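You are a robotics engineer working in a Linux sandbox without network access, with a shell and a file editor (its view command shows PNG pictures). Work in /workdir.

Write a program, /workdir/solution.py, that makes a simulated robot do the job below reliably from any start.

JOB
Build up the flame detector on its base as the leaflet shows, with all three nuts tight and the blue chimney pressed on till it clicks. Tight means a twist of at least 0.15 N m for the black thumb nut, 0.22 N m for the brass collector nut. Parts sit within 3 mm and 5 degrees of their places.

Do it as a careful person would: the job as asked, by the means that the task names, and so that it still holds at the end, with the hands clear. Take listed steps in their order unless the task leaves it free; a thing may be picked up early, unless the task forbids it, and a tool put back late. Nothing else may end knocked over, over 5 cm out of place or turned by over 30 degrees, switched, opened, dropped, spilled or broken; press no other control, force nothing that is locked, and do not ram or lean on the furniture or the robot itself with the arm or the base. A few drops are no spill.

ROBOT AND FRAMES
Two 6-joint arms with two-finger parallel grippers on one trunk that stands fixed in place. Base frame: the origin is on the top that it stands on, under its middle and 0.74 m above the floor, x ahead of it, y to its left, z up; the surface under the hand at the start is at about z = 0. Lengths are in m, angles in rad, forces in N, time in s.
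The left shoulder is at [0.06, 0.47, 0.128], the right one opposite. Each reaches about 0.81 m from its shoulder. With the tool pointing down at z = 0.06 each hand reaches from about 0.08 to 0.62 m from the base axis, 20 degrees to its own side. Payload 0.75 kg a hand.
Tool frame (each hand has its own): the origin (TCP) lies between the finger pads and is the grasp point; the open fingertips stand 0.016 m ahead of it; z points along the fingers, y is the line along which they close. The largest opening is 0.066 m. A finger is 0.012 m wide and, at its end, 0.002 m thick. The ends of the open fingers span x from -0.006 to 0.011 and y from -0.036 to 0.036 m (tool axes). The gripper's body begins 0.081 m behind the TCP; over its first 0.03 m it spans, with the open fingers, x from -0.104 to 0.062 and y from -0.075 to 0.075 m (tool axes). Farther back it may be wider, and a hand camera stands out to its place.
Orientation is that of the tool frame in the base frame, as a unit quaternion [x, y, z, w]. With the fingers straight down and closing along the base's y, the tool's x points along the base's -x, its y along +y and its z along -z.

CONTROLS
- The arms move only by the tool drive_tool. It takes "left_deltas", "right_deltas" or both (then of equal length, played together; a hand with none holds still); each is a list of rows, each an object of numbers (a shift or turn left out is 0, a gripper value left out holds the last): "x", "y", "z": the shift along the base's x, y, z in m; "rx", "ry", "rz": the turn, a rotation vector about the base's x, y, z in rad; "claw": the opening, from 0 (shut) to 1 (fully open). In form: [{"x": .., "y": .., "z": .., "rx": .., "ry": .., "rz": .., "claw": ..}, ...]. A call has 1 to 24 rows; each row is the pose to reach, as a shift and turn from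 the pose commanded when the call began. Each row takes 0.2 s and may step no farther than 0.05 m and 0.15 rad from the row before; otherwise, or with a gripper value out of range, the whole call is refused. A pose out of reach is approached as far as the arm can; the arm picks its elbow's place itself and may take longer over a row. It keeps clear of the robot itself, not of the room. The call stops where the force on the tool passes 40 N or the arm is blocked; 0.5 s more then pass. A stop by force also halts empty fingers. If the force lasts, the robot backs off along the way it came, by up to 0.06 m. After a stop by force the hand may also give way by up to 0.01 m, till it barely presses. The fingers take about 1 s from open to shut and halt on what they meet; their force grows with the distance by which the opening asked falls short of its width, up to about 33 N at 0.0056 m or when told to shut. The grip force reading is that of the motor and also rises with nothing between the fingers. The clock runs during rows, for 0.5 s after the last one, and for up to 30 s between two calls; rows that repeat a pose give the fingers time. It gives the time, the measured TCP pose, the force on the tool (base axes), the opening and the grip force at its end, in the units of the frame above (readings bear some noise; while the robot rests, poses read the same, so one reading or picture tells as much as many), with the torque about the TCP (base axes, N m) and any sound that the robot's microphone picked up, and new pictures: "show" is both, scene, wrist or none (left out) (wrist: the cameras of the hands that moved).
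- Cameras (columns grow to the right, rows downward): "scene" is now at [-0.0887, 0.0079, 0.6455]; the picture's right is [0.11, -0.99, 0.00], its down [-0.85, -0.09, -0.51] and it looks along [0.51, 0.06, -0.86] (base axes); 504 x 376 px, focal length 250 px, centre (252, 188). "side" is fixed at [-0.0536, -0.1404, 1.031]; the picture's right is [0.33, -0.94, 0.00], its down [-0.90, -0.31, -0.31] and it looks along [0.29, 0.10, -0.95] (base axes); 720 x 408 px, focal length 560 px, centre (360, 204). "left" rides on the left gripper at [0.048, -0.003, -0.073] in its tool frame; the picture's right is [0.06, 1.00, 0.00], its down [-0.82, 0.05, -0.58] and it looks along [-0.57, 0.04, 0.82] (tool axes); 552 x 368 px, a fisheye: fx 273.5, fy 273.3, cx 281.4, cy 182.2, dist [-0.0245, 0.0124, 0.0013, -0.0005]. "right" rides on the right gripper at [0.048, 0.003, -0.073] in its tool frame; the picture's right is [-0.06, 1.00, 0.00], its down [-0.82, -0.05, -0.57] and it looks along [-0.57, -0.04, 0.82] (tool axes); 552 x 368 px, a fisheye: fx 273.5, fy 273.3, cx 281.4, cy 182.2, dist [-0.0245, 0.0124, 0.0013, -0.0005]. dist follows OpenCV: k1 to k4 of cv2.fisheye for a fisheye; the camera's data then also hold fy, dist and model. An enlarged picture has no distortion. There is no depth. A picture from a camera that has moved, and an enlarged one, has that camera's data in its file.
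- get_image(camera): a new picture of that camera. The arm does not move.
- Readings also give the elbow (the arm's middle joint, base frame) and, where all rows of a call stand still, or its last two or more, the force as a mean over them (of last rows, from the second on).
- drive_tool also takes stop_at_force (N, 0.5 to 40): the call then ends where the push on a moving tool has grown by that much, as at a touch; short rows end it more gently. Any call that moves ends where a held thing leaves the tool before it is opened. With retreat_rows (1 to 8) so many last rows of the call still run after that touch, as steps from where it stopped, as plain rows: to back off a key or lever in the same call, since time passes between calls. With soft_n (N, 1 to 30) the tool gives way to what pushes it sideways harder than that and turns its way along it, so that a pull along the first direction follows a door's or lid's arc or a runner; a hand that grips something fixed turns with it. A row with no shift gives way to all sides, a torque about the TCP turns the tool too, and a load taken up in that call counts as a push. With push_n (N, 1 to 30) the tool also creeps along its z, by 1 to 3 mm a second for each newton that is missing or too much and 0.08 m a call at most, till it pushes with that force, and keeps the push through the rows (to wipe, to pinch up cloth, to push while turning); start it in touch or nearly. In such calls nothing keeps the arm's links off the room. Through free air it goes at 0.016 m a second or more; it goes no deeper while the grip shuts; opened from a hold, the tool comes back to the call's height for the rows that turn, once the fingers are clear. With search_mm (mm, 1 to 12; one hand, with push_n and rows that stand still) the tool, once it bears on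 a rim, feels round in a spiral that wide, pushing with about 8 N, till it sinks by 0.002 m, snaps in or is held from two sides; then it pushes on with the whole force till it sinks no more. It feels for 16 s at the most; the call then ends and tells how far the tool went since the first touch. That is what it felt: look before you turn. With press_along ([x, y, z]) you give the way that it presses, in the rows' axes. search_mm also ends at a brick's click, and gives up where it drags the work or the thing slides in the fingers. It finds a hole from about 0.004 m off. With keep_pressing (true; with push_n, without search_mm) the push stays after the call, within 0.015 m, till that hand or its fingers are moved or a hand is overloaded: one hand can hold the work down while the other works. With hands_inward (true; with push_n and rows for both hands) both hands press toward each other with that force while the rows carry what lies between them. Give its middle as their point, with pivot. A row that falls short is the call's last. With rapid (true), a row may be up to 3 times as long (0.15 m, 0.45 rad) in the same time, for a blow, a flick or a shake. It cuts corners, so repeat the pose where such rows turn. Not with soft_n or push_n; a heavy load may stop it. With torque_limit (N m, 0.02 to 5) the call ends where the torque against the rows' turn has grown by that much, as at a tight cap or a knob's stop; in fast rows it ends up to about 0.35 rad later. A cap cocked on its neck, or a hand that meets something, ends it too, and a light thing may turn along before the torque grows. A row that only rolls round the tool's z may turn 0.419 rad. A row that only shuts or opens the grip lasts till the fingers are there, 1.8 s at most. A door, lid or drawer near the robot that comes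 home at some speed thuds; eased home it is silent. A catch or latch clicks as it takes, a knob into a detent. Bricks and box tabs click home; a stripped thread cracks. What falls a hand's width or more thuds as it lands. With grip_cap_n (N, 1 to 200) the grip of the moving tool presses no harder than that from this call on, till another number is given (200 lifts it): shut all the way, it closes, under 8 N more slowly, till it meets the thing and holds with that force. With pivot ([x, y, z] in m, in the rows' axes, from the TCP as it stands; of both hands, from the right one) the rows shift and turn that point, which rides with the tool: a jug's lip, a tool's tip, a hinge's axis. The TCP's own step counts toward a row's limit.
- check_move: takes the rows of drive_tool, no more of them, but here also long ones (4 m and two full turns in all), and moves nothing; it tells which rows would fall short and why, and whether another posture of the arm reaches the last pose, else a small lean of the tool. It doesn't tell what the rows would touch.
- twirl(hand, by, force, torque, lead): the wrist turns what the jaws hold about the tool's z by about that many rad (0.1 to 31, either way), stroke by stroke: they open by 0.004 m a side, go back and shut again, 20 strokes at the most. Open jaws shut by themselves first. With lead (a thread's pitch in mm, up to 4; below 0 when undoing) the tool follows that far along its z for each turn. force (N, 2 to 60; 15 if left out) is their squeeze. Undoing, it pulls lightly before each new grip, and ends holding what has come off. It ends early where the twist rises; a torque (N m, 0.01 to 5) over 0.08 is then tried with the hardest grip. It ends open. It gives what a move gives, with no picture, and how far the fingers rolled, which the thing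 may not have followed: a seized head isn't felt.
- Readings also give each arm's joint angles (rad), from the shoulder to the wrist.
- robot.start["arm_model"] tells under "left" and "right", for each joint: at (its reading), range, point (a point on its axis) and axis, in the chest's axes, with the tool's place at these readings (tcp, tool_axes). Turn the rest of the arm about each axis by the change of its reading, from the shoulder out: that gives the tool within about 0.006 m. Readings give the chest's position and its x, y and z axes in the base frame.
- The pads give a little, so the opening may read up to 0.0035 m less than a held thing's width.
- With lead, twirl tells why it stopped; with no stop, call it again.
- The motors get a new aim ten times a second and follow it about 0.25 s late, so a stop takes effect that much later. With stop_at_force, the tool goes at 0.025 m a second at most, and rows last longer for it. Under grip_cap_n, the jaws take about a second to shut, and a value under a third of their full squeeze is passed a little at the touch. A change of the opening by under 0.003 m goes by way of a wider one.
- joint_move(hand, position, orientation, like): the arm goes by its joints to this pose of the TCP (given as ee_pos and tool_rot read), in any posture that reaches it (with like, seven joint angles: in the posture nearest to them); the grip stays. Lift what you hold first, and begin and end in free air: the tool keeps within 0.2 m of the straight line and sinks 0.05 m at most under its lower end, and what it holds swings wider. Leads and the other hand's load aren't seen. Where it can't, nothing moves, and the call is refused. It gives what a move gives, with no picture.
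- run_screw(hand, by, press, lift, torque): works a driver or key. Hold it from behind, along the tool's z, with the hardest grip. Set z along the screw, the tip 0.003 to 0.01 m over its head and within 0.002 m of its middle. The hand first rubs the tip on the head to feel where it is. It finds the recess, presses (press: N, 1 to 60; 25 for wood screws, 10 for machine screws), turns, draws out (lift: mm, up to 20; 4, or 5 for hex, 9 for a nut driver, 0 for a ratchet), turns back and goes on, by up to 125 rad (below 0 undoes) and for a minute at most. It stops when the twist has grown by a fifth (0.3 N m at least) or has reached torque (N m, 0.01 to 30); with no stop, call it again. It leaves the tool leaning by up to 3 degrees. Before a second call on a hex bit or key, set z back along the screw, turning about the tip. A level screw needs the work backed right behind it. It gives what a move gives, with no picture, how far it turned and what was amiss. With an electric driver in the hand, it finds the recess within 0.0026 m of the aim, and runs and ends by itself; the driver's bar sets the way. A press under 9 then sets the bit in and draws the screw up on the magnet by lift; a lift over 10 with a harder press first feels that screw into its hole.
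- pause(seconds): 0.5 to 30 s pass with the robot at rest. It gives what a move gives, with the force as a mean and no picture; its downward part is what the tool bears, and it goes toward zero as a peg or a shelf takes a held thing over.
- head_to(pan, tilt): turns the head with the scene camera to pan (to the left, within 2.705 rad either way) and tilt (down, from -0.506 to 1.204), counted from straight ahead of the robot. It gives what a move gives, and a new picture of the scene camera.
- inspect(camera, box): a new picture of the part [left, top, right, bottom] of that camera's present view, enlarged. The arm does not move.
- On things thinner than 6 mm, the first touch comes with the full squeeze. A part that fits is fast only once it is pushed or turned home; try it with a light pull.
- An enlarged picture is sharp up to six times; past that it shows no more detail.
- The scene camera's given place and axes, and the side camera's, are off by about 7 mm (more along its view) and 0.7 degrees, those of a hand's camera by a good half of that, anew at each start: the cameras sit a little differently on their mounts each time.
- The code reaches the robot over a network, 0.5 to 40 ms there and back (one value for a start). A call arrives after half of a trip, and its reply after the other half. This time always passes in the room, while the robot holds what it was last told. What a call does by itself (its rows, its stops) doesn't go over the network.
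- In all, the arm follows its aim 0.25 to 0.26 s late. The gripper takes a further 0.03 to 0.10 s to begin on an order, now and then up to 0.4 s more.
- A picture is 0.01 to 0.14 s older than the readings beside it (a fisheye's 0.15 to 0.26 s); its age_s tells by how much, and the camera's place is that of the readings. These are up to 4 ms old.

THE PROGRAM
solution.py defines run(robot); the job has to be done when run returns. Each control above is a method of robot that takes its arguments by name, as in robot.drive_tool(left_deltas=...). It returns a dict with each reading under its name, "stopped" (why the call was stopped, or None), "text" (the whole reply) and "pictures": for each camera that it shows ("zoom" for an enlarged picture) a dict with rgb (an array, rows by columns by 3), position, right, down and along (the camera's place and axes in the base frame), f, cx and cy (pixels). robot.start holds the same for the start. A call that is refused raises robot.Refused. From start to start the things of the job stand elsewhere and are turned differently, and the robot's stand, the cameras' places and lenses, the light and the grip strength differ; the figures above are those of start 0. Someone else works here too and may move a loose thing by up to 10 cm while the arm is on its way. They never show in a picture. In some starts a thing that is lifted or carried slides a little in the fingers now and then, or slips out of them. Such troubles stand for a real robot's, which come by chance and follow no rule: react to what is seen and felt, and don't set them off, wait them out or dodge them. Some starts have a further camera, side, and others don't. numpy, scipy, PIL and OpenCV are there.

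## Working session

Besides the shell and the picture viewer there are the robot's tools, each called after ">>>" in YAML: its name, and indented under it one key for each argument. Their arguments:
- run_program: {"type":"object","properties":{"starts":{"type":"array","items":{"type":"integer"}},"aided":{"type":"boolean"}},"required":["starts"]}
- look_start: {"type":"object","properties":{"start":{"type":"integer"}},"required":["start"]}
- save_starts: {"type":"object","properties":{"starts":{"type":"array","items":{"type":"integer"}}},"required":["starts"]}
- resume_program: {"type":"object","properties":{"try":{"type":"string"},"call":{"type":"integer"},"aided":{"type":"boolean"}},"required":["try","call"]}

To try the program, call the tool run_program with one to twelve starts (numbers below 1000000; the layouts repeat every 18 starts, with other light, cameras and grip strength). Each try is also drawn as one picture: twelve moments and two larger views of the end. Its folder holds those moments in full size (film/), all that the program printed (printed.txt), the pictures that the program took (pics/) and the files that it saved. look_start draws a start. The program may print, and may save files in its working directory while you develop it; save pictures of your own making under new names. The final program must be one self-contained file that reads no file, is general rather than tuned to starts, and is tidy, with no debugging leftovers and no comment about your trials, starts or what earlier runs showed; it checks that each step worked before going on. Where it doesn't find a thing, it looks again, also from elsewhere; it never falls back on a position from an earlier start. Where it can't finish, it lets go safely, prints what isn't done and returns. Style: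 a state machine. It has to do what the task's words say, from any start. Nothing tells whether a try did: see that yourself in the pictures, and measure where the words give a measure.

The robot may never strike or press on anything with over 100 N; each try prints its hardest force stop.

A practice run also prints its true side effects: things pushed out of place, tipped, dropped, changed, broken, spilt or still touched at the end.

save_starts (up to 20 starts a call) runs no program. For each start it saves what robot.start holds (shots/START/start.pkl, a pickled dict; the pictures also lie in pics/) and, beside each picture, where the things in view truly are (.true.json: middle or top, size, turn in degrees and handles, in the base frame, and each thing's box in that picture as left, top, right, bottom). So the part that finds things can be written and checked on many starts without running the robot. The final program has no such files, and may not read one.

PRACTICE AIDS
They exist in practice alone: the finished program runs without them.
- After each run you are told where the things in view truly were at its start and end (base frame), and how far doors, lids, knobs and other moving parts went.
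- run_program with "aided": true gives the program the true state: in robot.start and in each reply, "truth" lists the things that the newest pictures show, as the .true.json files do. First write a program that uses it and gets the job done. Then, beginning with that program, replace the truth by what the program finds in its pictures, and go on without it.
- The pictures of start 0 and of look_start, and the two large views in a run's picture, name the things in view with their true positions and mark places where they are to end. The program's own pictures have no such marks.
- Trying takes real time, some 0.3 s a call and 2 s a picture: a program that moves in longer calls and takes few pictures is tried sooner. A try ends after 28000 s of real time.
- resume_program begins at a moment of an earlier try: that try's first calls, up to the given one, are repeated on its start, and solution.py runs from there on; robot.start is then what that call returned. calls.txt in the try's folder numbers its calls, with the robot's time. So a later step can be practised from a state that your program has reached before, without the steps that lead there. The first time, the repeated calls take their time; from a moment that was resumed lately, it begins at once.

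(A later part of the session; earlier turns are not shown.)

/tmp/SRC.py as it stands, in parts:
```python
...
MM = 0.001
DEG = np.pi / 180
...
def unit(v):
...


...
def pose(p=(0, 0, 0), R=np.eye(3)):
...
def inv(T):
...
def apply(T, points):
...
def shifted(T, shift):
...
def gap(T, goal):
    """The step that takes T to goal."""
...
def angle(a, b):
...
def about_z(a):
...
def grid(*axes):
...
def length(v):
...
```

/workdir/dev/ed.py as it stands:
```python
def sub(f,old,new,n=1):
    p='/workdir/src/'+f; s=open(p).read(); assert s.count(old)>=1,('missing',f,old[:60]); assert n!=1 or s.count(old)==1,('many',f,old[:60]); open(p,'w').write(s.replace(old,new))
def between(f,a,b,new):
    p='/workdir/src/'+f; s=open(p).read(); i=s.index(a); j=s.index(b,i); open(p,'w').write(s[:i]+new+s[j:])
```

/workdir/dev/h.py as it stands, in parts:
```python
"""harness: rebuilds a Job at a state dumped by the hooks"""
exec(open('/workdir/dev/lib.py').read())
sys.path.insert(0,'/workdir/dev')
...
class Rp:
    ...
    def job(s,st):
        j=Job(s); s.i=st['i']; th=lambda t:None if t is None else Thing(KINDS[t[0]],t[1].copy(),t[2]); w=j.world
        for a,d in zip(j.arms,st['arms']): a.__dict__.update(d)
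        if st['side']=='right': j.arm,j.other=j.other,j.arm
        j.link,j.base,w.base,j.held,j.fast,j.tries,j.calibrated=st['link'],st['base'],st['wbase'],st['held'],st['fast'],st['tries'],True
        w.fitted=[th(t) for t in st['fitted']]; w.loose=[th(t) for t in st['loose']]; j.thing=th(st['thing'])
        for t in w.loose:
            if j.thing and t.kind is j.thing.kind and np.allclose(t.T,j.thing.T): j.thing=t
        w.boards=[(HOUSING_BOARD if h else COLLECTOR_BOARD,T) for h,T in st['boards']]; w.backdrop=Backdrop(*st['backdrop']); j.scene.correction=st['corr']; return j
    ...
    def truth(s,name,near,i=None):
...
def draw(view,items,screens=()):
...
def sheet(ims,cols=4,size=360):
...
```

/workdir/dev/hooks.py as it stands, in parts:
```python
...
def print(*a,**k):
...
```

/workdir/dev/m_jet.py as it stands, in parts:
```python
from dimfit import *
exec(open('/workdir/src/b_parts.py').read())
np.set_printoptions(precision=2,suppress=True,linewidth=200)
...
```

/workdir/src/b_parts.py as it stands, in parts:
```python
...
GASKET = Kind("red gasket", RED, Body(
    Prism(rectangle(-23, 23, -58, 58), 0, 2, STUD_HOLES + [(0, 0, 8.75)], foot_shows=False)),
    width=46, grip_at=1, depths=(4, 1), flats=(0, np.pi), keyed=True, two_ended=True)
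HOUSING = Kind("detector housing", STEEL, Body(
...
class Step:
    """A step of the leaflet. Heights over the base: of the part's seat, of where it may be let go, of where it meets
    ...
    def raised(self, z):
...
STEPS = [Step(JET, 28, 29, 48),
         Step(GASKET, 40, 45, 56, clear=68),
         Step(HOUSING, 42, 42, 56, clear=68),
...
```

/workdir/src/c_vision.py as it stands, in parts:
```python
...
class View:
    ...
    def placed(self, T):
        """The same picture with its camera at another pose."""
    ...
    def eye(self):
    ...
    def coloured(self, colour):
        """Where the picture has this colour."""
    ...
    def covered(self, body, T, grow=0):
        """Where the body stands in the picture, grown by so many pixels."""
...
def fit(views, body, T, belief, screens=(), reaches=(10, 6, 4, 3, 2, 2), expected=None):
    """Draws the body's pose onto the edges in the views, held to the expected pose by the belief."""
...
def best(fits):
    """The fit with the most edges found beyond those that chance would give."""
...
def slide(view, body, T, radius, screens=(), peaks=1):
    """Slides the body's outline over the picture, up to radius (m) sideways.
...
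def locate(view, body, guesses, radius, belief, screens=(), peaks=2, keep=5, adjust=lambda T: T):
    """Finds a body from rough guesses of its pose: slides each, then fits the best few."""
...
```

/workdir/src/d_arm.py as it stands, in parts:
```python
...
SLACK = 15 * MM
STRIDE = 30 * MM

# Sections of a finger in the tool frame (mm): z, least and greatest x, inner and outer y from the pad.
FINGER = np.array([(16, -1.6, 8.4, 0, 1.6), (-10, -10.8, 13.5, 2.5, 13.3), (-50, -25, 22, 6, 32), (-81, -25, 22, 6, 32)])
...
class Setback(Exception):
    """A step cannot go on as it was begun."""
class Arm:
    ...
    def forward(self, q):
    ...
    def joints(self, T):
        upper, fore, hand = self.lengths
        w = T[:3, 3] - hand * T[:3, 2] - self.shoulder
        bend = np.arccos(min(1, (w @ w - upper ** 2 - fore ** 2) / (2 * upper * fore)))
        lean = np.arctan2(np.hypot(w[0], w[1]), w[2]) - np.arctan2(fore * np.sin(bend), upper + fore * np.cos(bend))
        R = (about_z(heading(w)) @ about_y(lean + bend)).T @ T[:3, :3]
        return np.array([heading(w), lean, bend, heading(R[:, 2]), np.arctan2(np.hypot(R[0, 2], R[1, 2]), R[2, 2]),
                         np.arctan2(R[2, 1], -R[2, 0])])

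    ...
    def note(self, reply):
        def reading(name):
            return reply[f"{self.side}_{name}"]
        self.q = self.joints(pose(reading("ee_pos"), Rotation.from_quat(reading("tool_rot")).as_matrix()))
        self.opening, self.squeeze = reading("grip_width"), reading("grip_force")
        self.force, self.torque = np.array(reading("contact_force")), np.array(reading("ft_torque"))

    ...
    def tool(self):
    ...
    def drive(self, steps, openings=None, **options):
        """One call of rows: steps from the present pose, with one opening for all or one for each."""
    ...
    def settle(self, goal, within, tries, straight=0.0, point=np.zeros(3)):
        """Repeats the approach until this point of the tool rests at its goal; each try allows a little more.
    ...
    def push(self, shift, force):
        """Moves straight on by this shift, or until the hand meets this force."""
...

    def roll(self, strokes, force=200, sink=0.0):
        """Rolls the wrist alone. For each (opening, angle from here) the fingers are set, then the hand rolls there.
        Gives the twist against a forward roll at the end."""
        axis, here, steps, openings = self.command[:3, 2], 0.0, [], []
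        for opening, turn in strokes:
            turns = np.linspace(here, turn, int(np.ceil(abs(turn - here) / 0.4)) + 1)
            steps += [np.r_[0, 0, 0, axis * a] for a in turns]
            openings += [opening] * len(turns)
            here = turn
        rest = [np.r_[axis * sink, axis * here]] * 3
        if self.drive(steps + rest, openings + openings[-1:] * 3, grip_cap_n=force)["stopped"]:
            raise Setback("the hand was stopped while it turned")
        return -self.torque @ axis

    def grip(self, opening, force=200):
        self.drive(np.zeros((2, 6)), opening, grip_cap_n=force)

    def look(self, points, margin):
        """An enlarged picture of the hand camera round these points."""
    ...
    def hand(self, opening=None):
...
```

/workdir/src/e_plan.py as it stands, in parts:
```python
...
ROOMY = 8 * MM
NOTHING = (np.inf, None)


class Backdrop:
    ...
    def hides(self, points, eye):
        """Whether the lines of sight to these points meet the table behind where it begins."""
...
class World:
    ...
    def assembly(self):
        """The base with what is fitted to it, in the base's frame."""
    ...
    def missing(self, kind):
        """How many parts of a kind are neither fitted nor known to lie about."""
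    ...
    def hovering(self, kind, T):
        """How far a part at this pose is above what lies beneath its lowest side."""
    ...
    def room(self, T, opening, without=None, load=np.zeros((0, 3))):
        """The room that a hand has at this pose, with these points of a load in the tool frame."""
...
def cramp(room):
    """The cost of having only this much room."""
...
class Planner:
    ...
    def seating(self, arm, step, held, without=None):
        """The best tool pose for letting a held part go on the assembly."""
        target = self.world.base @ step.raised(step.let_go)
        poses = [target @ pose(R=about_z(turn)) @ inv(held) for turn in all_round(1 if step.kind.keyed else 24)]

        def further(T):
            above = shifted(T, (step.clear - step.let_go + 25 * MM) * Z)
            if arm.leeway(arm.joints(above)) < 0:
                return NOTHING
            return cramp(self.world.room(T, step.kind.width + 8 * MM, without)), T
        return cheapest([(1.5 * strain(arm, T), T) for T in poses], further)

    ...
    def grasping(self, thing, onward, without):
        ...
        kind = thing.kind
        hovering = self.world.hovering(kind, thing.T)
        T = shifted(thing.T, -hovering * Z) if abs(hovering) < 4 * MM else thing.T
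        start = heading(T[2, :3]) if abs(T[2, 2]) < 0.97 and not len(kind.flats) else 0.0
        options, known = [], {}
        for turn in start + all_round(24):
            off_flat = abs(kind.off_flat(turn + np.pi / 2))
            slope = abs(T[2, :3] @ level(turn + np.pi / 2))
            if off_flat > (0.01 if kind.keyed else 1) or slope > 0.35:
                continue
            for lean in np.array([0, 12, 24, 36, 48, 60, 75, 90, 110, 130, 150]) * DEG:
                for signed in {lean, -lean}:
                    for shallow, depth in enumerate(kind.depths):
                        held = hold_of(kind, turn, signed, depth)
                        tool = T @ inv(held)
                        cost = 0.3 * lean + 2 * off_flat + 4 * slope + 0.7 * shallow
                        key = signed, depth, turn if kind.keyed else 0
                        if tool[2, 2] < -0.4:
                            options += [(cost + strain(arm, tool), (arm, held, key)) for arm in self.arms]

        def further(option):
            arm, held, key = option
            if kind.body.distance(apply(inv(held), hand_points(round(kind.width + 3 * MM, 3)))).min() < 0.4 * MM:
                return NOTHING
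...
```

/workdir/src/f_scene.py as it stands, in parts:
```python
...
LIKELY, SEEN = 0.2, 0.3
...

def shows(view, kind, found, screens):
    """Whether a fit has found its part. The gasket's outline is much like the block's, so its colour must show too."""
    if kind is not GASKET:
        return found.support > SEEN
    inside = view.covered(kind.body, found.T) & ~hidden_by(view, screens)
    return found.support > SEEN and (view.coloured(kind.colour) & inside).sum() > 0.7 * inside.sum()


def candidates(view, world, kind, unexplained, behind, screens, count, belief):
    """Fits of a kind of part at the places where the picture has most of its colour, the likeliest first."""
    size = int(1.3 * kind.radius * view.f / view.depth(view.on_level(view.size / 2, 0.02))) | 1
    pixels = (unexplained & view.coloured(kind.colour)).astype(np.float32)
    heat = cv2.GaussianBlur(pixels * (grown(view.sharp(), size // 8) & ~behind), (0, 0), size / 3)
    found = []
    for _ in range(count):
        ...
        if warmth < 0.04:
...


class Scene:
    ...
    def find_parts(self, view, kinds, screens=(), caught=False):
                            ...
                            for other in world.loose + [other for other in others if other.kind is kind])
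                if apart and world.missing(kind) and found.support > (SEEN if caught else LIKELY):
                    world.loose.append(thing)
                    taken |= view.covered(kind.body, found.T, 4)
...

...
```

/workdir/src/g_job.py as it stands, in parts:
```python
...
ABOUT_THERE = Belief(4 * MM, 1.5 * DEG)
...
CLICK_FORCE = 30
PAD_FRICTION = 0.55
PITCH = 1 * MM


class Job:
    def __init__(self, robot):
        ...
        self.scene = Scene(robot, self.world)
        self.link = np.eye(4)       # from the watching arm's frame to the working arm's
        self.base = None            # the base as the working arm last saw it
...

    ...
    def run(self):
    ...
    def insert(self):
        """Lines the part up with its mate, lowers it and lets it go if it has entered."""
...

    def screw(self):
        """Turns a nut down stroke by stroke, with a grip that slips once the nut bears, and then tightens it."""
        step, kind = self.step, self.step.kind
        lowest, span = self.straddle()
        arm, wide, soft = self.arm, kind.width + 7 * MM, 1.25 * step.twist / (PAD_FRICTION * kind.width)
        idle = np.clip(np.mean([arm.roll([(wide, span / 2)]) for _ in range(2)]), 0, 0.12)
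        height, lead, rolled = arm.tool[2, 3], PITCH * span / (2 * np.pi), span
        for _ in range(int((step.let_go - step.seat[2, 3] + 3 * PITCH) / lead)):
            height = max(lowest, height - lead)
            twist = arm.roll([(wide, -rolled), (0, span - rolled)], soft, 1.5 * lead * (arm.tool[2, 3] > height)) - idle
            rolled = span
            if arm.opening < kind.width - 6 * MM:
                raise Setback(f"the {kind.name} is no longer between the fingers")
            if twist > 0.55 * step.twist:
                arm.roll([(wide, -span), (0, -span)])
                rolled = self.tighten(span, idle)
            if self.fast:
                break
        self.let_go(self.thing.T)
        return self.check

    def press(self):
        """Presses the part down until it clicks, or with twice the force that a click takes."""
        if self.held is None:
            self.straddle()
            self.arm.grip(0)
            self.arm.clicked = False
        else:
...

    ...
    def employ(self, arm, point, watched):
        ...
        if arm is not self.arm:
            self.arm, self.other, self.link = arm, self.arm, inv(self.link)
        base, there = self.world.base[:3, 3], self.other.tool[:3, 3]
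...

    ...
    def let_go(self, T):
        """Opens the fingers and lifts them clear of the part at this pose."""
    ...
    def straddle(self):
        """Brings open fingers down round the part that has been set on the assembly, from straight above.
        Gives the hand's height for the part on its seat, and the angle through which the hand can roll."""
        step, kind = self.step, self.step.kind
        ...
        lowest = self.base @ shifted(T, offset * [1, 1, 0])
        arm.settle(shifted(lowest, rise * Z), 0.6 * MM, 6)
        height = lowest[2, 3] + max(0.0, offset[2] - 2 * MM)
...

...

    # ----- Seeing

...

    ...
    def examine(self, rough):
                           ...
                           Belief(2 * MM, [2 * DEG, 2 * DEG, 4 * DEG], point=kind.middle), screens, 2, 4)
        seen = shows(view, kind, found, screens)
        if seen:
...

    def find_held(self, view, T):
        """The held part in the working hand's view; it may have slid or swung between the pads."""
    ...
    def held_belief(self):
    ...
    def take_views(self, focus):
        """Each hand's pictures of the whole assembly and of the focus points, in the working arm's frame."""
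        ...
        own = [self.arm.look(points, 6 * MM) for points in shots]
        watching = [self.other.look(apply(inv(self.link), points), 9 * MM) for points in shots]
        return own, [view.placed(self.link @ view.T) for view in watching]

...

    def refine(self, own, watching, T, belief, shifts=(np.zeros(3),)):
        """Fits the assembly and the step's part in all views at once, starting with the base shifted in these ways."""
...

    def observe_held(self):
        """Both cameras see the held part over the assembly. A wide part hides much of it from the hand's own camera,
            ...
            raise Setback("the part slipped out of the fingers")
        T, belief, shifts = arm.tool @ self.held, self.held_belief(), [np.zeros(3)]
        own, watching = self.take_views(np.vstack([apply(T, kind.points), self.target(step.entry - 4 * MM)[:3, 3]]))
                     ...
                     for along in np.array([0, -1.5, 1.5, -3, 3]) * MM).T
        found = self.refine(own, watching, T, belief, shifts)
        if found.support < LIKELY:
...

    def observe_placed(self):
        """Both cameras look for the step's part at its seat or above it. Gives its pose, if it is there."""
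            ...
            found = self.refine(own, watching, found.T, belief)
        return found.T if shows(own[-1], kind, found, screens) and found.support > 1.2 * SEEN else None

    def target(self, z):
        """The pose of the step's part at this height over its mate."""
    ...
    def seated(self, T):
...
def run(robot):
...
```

```bash
cd /workdir && python3 - <<'EOF'
import sys; sys.path.insert(0,'/workdir/dev')
from ed import *
sub('b_parts.py','depths=(4, 1), flats=(0, np.pi)','depths=(7, 4, 1), flats=(0, np.pi)')
sub('b_parts.py','Step(GASKET, 40, 45, 56, clear=68)','Step(GASKET, 40, 49, 56, clear=68)')
sub('e_plan.py','for shallow, depth in enumerate(kind.depths):','for depth in kind.depths:')
sub('e_plan.py','+ 0.7 * shallow','+ 2.2 * (1 - depth / kind.depths[0])')
sub('e_plan.py','or slope > 0.35:','or slope > 0.7:')
sub('e_plan.py','2 * off_flat + 4 * slope','2 * off_flat + 6 * slope')
sub('e_plan.py','''            return cramp(self.world.room(T, step.kind.width + 8 * MM, without)), T
''','''            eye = apply(inv(self.world.base) @ T, arm.mount[:3, 3])
            blind = assembly.hides(apply(step.raised(step.entry), SIGHTS), eye).mean()
            return cramp(self.world.room(T, step.kind.width + 8 * MM, without)) + 5 * blind, T
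''')
sub('e_plan.py','''        target = self.world.base @ step.raised(step.let_go)
''','''        target, assembly = self.world.base @ step.raised(step.let_go), self.world.assembly()
''')
sub('e_plan.py','''"""The best tool pose for letting a held part go on the assembly."""''','''"""The best tool pose for letting a held part go on the assembly, with the place in the camera's sight."""''')
sub('e_plan.py','NOTHING = (np.inf, None)\n','NOTHING = (np.inf, None)\nSIGHTS = grid([-0.008, 0.008], [-0.008, 0.008], [0.0, 0.015])\n')
# scene
between('f_scene.py','def shows(','def candidates(','''def shows(view, kind, found, hand):
    """Whether a fit has found its part. The gasket's outline is much like the block's, so its colour must show too."""
    if kind is not GASKET:
        return found.support > SEEN
    inside = view.covered(kind.body, found.T) & ~view.covered(*hand)
    return found.support > SEEN and (view.coloured(kind.colour) & inside).sum() > 0.55 * inside.sum()


''')
sub('f_scene.py','''                if apart and world.missing(kind) and found.support > (SEEN if caught else LIKELY):
''','''                sunk = caught and world.hovering(kind, found.T) < -5 * MM
                if apart and not sunk and world.missing(kind) and found.support > (SEEN if caught else LIKELY):
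''')
sub('g_job.py','seen = shows(view, kind, found, screens)','seen = shows(view, kind, found, arm.hand())')
sub('g_job.py','shows(own[-1], kind, found, screens)','shows(own[-1], kind, found, self.arm.hand())')
# arm
sub('d_arm.py','bend = np.arccos(min(1, (w @ w - upper ** 2 - fore ** 2) / (2 * upper * fore)))','bend = np.arccos(np.clip((w @ w - upper ** 2 - fore ** 2) / (2 * upper * fore), -1, 1))')
sub('d_arm.py','''        self.force, self.torque = np''','''        self.joint_angles = reading("joint angles")
        self.force, self.torque = np''')
sub('d_arm.py','STRIDE = 30 * MM\n','STRIDE = 30 * MM\nROLL_STIFFNESS = 6.8\n')
between('d_arm.py','    def roll(','    def grip(','''    def pin_command(self):
        """Commands the pose that is read. A stop leaves the command unknown, and a roll must be about its very axis."""
        T = self.forward(self.q)
        self.note(self.robot.joint_move(hand=self.side, position=T[:3, 3].tolist(), like=list(self.joint_angles),
                                        orientation=Rotation.from_matrix(T[:3, :3]).as_quat().tolist()))
        self.command = T

    def roll(self, strokes, force=200, sink=0.0):
        """Rolls the wrist alone. For each (opening, angle from here) the fingers are set, then the hand rolls there.
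        Gives the twist against a forward roll at the end, from the motors' torque and from the wrist's lag."""
        axis, here, steps, openings = self.command[:3, 2], 0.0, [], []
        for opening, turn in strokes:
            turns = np.linspace(here, turn, int(np.ceil(abs(turn - here) / 0.41)) + 1)
            steps += [np.r_[axis * sink * (len(steps) + k > 0), axis * a] for k, a in enumerate(turns)]
            openings += [opening] * len(turns)
            here = turn
        if self.drive(steps + steps[-1:] * 2, openings + openings[-1:] * 2, grip_cap_n=force)["stopped"]:
            raise Setback("the hand was stopped while it turned")
        return 0.35 * -self.torque @ axis + 0.65 * ROLL_STIFFNESS * (self.joints(self.command) - self.q)[5]

''')
# job
sub('g_job.py','PAD_FRICTION = 0.55\n','PAD_FRICTION = 0.55\nSLIPPING_TWIST = 0.27\n')
between('g_job.py','    def screw(self):','    def press(self):','''    def screw(self):
        """Turns a nut down stroke by stroke, with a grip that slips once the nut bears, and then tightens it."""
        step, kind = self.step, self.step.kind
        lowest, height, span = self.straddle()
        arm, wide, soft = self.arm, kind.width + 7 * MM, SLIPPING_TWIST / (PAD_FRICTION * kind.width)
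        pieces, lead, rolled = int(np.ceil(span / 1.25)), PITCH * span / (2 * np.pi), span
        idle = np.mean([arm.roll([(wide, span / 2)]) for _ in range(2)])
        for _ in range(int((step.let_go - step.seat[2, 3] + 3 * PITCH) / lead)):
            height = max(lowest, height - lead)
            above = arm.tool[2, 3] - height
            sink = 0.4 * np.clip(above - np.clip(above, -1.5 * MM, 1.5 * MM), -3 * MM, 3 * MM)
            strokes, rolled = [(wide, -rolled), (0, span / pieces - rolled)], 0.0
            for _ in range(pieces):
                bears = arm.roll(strokes, soft, sink) - idle > 0.45 * step.twist
                strokes, sink, rolled = [(0, span / pieces)], 0.0, rolled + span / pieces
                if arm.opening < kind.width - 4 * MM:
                    raise Setback(f"the {kind.name} is no longer between the fingers")
                if bears:
                    arm.roll([(wide, -rolled), (0, -rolled)])
                    rolled = self.tighten(min(span, 1.2), idle)
                    break
            if self.fast:
                break
        self.let_go(self.thing.T)
        return self.check

''')
sub('g_job.py','''        Gives the hand's height for the part on its seat, and the angle through which the hand can roll."""''','''        Gives the hand's heights for the part on its seat and as it is now, and the angle through which it can roll."""''')
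between('g_job.py','''        arm.settle(shifted(lowest, rise * Z), 0.6 * MM, 6)''','    # ----- Seeing','''        arm.pin_command()
        arm.settle(shifted(lowest, rise * Z), 0.6 * MM, 6)
        height = lowest[2, 3] + max(0.0, offset[2] - 2 * MM)
        if arm.push(-Z * (arm.tool[2, 3] - height - 2 * MM), 8)["stopped"] or arm.tool[2, 3] > height + 6 * MM:
            raise Setback(f"the fingers do not get down round the {kind.name}")
        return lowest[2, 3], height, span

    def tighten(self, span, idle):
        """Turns on by small steps with the hardest grip until the twist is well over what is asked, or is over it time
        and again while the pads slip. Gives up on a nut that turns freely after all. Gives the angle rolled."""
        asked, rolled, twists = self.step.twist, 0.0, [0.0]
        while rolled < span - 0.1 and not self.fast and (len(twists) < 5 or max(twists[-3:]) > 0.4 * asked):
            turn = np.clip((1.6 * asked - twists[-1]) / 2.5, 0.03, 0.1)
            twists.append(self.arm.roll([(0, turn)]) - idle)
            rolled += turn
            self.fast = twists[-1] > 1.5 * asked or len(twists) > 10 and sorted(twists)[-4] > 1.2 * asked
        return rolled

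''')
sub('g_job.py',"self.link = np.eye(4)       # from the watching arm's frame to the working arm's","self.link = np.zeros(3)     # the shift from the watching arm's frame to the working arm's")
sub('g_job.py','self.arm, self.other, self.link = arm, self.arm, inv(self.link)','self.arm, self.other, self.link = arm, self.arm, -self.link')
between('g_job.py','''        watching = [self.other.look(apply(inv(self.link)''','    def refine(','''        watching = [self.other.look(points - self.link, 9 * MM) for points in shots]
        return own, [view.placed(shifted(view.T, self.link)) for view in watching]

    def find_assembly(self, view, screens, guesses, turns):
        """The assembly near one of these poses; failing that, farther off and turned by these angles (degrees)."""
        body = self.world.assembly()
        found = best([fit([view], body, T, ABOUT_THERE, screens) for T in guesses]
                     + [locate(view, body, guesses, 8 * MM, ABOUT_THERE, screens, 1)])
        if found.support < 0.45:
            guesses = [guesses[0] @ pose(R=about_z(turn * DEG)) for turn in turns]
            found = best([found, locate(view, body, guesses, 0.025, ABOUT_THERE, screens, 2)])
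        return found

    def align(self, own, watching, poses):
        """Finds the assembly, behind the step's part at these poses, in both hands' views. Gives the watching views
        with their camera moved so that the two agree."""
        screens = [self.arm.hand()] + [(self.step.kind.body, T) for T in poses]
        known, any_turn = self.world.base, range(-15, 16, 3)
        watched = self.find_assembly(watching[0], screens, [known], any_turn)
        if watched.support < SEEN:
            watching, mine = [], self.find_assembly(own[0], screens, [known], any_turn)
        else:
            guesses = [T for T in (watched.T, known) if length(gap(T, watched.T)[3:]) < 3.5 * DEG]
            mine = self.find_assembly(own[0], screens, guesses, (0, -2, 2))
        if mine.support < SEEN or watching and length(gap(mine.T, watched.T)[3:]) > 6 * DEG:
            raise Setback("the hand's camera does not find the assembly")
        self.base = mine.T
        if watching:
            self.link = np.clip(self.link + gap(watched.T, mine.T)[:3], -12 * MM, 12 * MM)
        return [view.placed(mine.T @ inv(watched.T) @ view.T) for view in watching]

''')
between('g_job.py','''        T, belief, shifts = arm.tool @ self.held''','''        found = self.refine(own, watching, T, belief, shifts)''','''        T, belief = arm.tool @ self.held, self.held_belief()
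        own, watching = self.take_views(np.vstack([apply(T, kind.points), self.target(step.entry - 4 * MM)[:3, 3]]))
        found = self.find_held(own[-1], T)
        T = found.T if found.support > SEEN else T
        watching = self.align(own, watching, [T])
        screens = [arm.hand(), (self.world.assembly(), self.base)]
        if not kind.keyed:
            ray = unit(T[:3, 3] - own[0].eye)
            T = best(fit(own[-1:] + watching[-1:], kind.body, shifted(T, ray * along), belief, screens, (6, 4, 3, 2), T)
                     for along in np.array([0, -1.5, 1.5, -3, 3]) * MM).T
        shifts = [(T - seen)[:3, 3] for view in watching[-1:] for _, seen in slide(view, kind.body, T, 12 * MM, screens)]
        shifts = [np.zeros(3)] + [shift for shift in shifts if length(shift) > MM]
''')
EOF
sed -i "s/j.link,j.base,w.base,j.held,j.fast,j.tries,j.calibrated=st\['link'\],/j.link,j.base,w.base,j.held,j.fast,j.tries,j.calibrated=st['link'] if st['link'].ndim==1 else apply(st['link'],st['wbase'][:3,3])-st['wbase'][:3,3],/" dev/h.py
cat > dev/t_obs.py <<'EOF'
"""t_obs.py run[:from:to] ... : replays observations"""
exec(open('/workdir/dev/h.py').read())
ims=[]; last={}
_fa=Job.find_assembly
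def fa(s,*a): r=_fa(s,*a); last.setdefault('a',[]).append(r); return r
Job.find_assembly=fa
_fp=fit_pair
def fit_pair(own,watching,bodies,poses,*a):
    r=_fp(own,watching,bodies,poses,*a)
    if 'pair' not in last or r[2].support>last['pair'][3][2].support+0.02: last['pair']=(own,[v.placed(r[2].T@inv(poses[2])@v.T) for v in watching],bodies,r)
    return r
for arg in sys.argv[1:]:
    run,*sel=arg.split(':'); R=Rp(run); a,b=(int(sel[0]),int(sel[-1])) if sel else (0,1e9); prev=None
    for st in R.states:
        if not st['what'].startswith('observe') or not a-4<=st['i']<b: continue
        j=R.job(st); k=j.step.kind; t0=time.process_time(); last.clear()
        if prev and prev[0]==st['side'] and 'CHAIN' in __import__('os').environ: j.link,j.world.base=prev[1:]
        try:
            if j.held is not None: j.observe_held(); T=j.arm.tool@j.held
            else: T=j.observe_placed()
        except Setback as e: print(run,R.end,'setback',e,[round(f.support,2) for f in last.get('a',[])]); continue
        prev=st['side'],j.link,j.world.base; w,m=last['a']
        print(run,R.end,st['what'][8:],k.name[-8:],'%.2f %.2f turn %.1f link'%(w.support,m.support,length(gap(w.T,m.T)[3:])/DEG),j.link/MM,end=' ')
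        if 'pair' in last:
            own,watching,bodies,r=last['pair']; print('%.2f %.2f'%(r[0].support,r[1].support),end=' '); ims+=[draw(v,[(bodies[0],r[0].T),(bodies[1],r[1].T)],[j.arm.hand()]) for v in (own+watching)]
        if T is None: print('NONE'); continue
        t=R.truth(k.name,apply(T,k.middle)); bb=R.truth('detector base',0); S=j.seated(T); print(S[:3,3]/MM,'tilt %.1f'%(angle(S[:3,2],Z)/DEG),end=' ')
        if t and bb: B=pose([*bb[0][:2],0.004],about_z((bb[1]+90)*DEG)); print('err',(apply(S,k.middle)-apply(inv(B),t[0]))/MM,t[2],end=' ')
        print('cpu %.1f'%(time.process_time()-t0))
sheet(ims[:12])
EOF
CHAIN=1 python3 dev/t_obs.py 011_start0:383:470 011_start13:126:129 011_start12:88:91 2>&1 | sed 's/  */ /g'
```

```text
011_start0 387 placed humb nut 0.50 0.58 turn 0.4 link [-3.7 -7.6 -6.6] 0.50 0.62 [ 9.1 -48.2 48.1] tilt 0.2 err [1.5 0.5 0.1] 0 cpu 3.5
011_start0 404 setback the hand's camera does not find the assembly [np.float64(0.53), np.float64(0.29)]
011_start0 409 setback the hand's camera does not find the assembly [np.float64(0.55), np.float64(0.15)]
011_start0 430 held humb nut 0.52 0.36 turn 0.7 link [ 1. 0.7 -1.8] 0.49 0.62 [12.6 50.6 69.5] tilt 0.9 err [ 0.3 0.9 -0.5] 1 cpu 4.6
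011_start0 435 held humb nut 0.53 0.59 turn 1.2 link [ 0.9 1.3 -2.7] 0.51 0.68 [ 7.5 48.5 60.7] tilt 0.6 err [-0. 0.1 -0.3] 1 cpu 4.1
011_start0 443 held humb nut 0.55 0.42 turn 1.2 link [ 5.7 -3.6 -7.3] 0.49 0.40 [20.3 43.2 54.1] tilt 0.7 err [0.5 0.2 1.1] 1 cpu 5.8
011_start0 464 held humb nut 0.53 0.48 turn 1.3 link [ 5.5 -4.2 -4.3] 0.50 0.56 [ 9.5 50.8 68.7] tilt 1.2 err [ 0.2 0.3 -0.3] 1 cpu 3.8
011_start0 469 held humb nut 0.55 0.42 turn 1.4 link [ 6. -3.8 -5.8] 0.50 0.54 [18.4 43.8 60.8] tilt 0.8 err [ 0.8 -0.2 0.8] 0 cpu 5.6
011_start13 126 placed d gasket 0.65 0.70 turn 1.7 link [-6.8 -4. -4.2] 0.65 0.83 [ 0. 0.9 40.5] tilt 0.4 err [ 0. -0.1 0.5] 0 cpu 1.2
011_start13 129 placed d gasket 0.59 0.70 turn 1.4 link [-6. -3.8 -4.1] 0.61 0.80 [-0.2 0.4 40.6] tilt 0.2 err [-0.2 -0.6 0.6] 0 cpu 1.6
011_start12 88 placed d gasket 0.63 0.69 turn 0.6 link [-5.5 -4. -2.9] 0.58 0.43 [-1.6 0.4 43. ] tilt 1.2 err [ 0.4 0.4 -8. ] 27 cpu 1.8
011_start12 91 placed d gasket 0.63 0.68 turn 0.5 link [-5.2 -3.6 -2.6] 0.62 0.80 [-1.5 0.4 50.8] tilt 27.2 err [ 0. 0.4 -0.3] 27 cpu 1.6
```

```bash
cd /workdir && wc -l src/*.py && cat dev/build.sh
```

```text
   294 src/a_geometry.py
   157 src/b_parts.py
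   283 src/c_vision.py
   232 src/d_arm.py
   340 src/e_plan.py
   197 src/f_scene.py
   596 src/g_job.py
  2099 total
#!/bin/bash
# build.sh [extras...] : src + extras + trace hooks + recorder
cd /workdir; cat src/[a-g]_*.py "$@" dev/hooks.py dev/record.py > solution.py; python3 -m py_compile solution.py && wc -l solution.py
```

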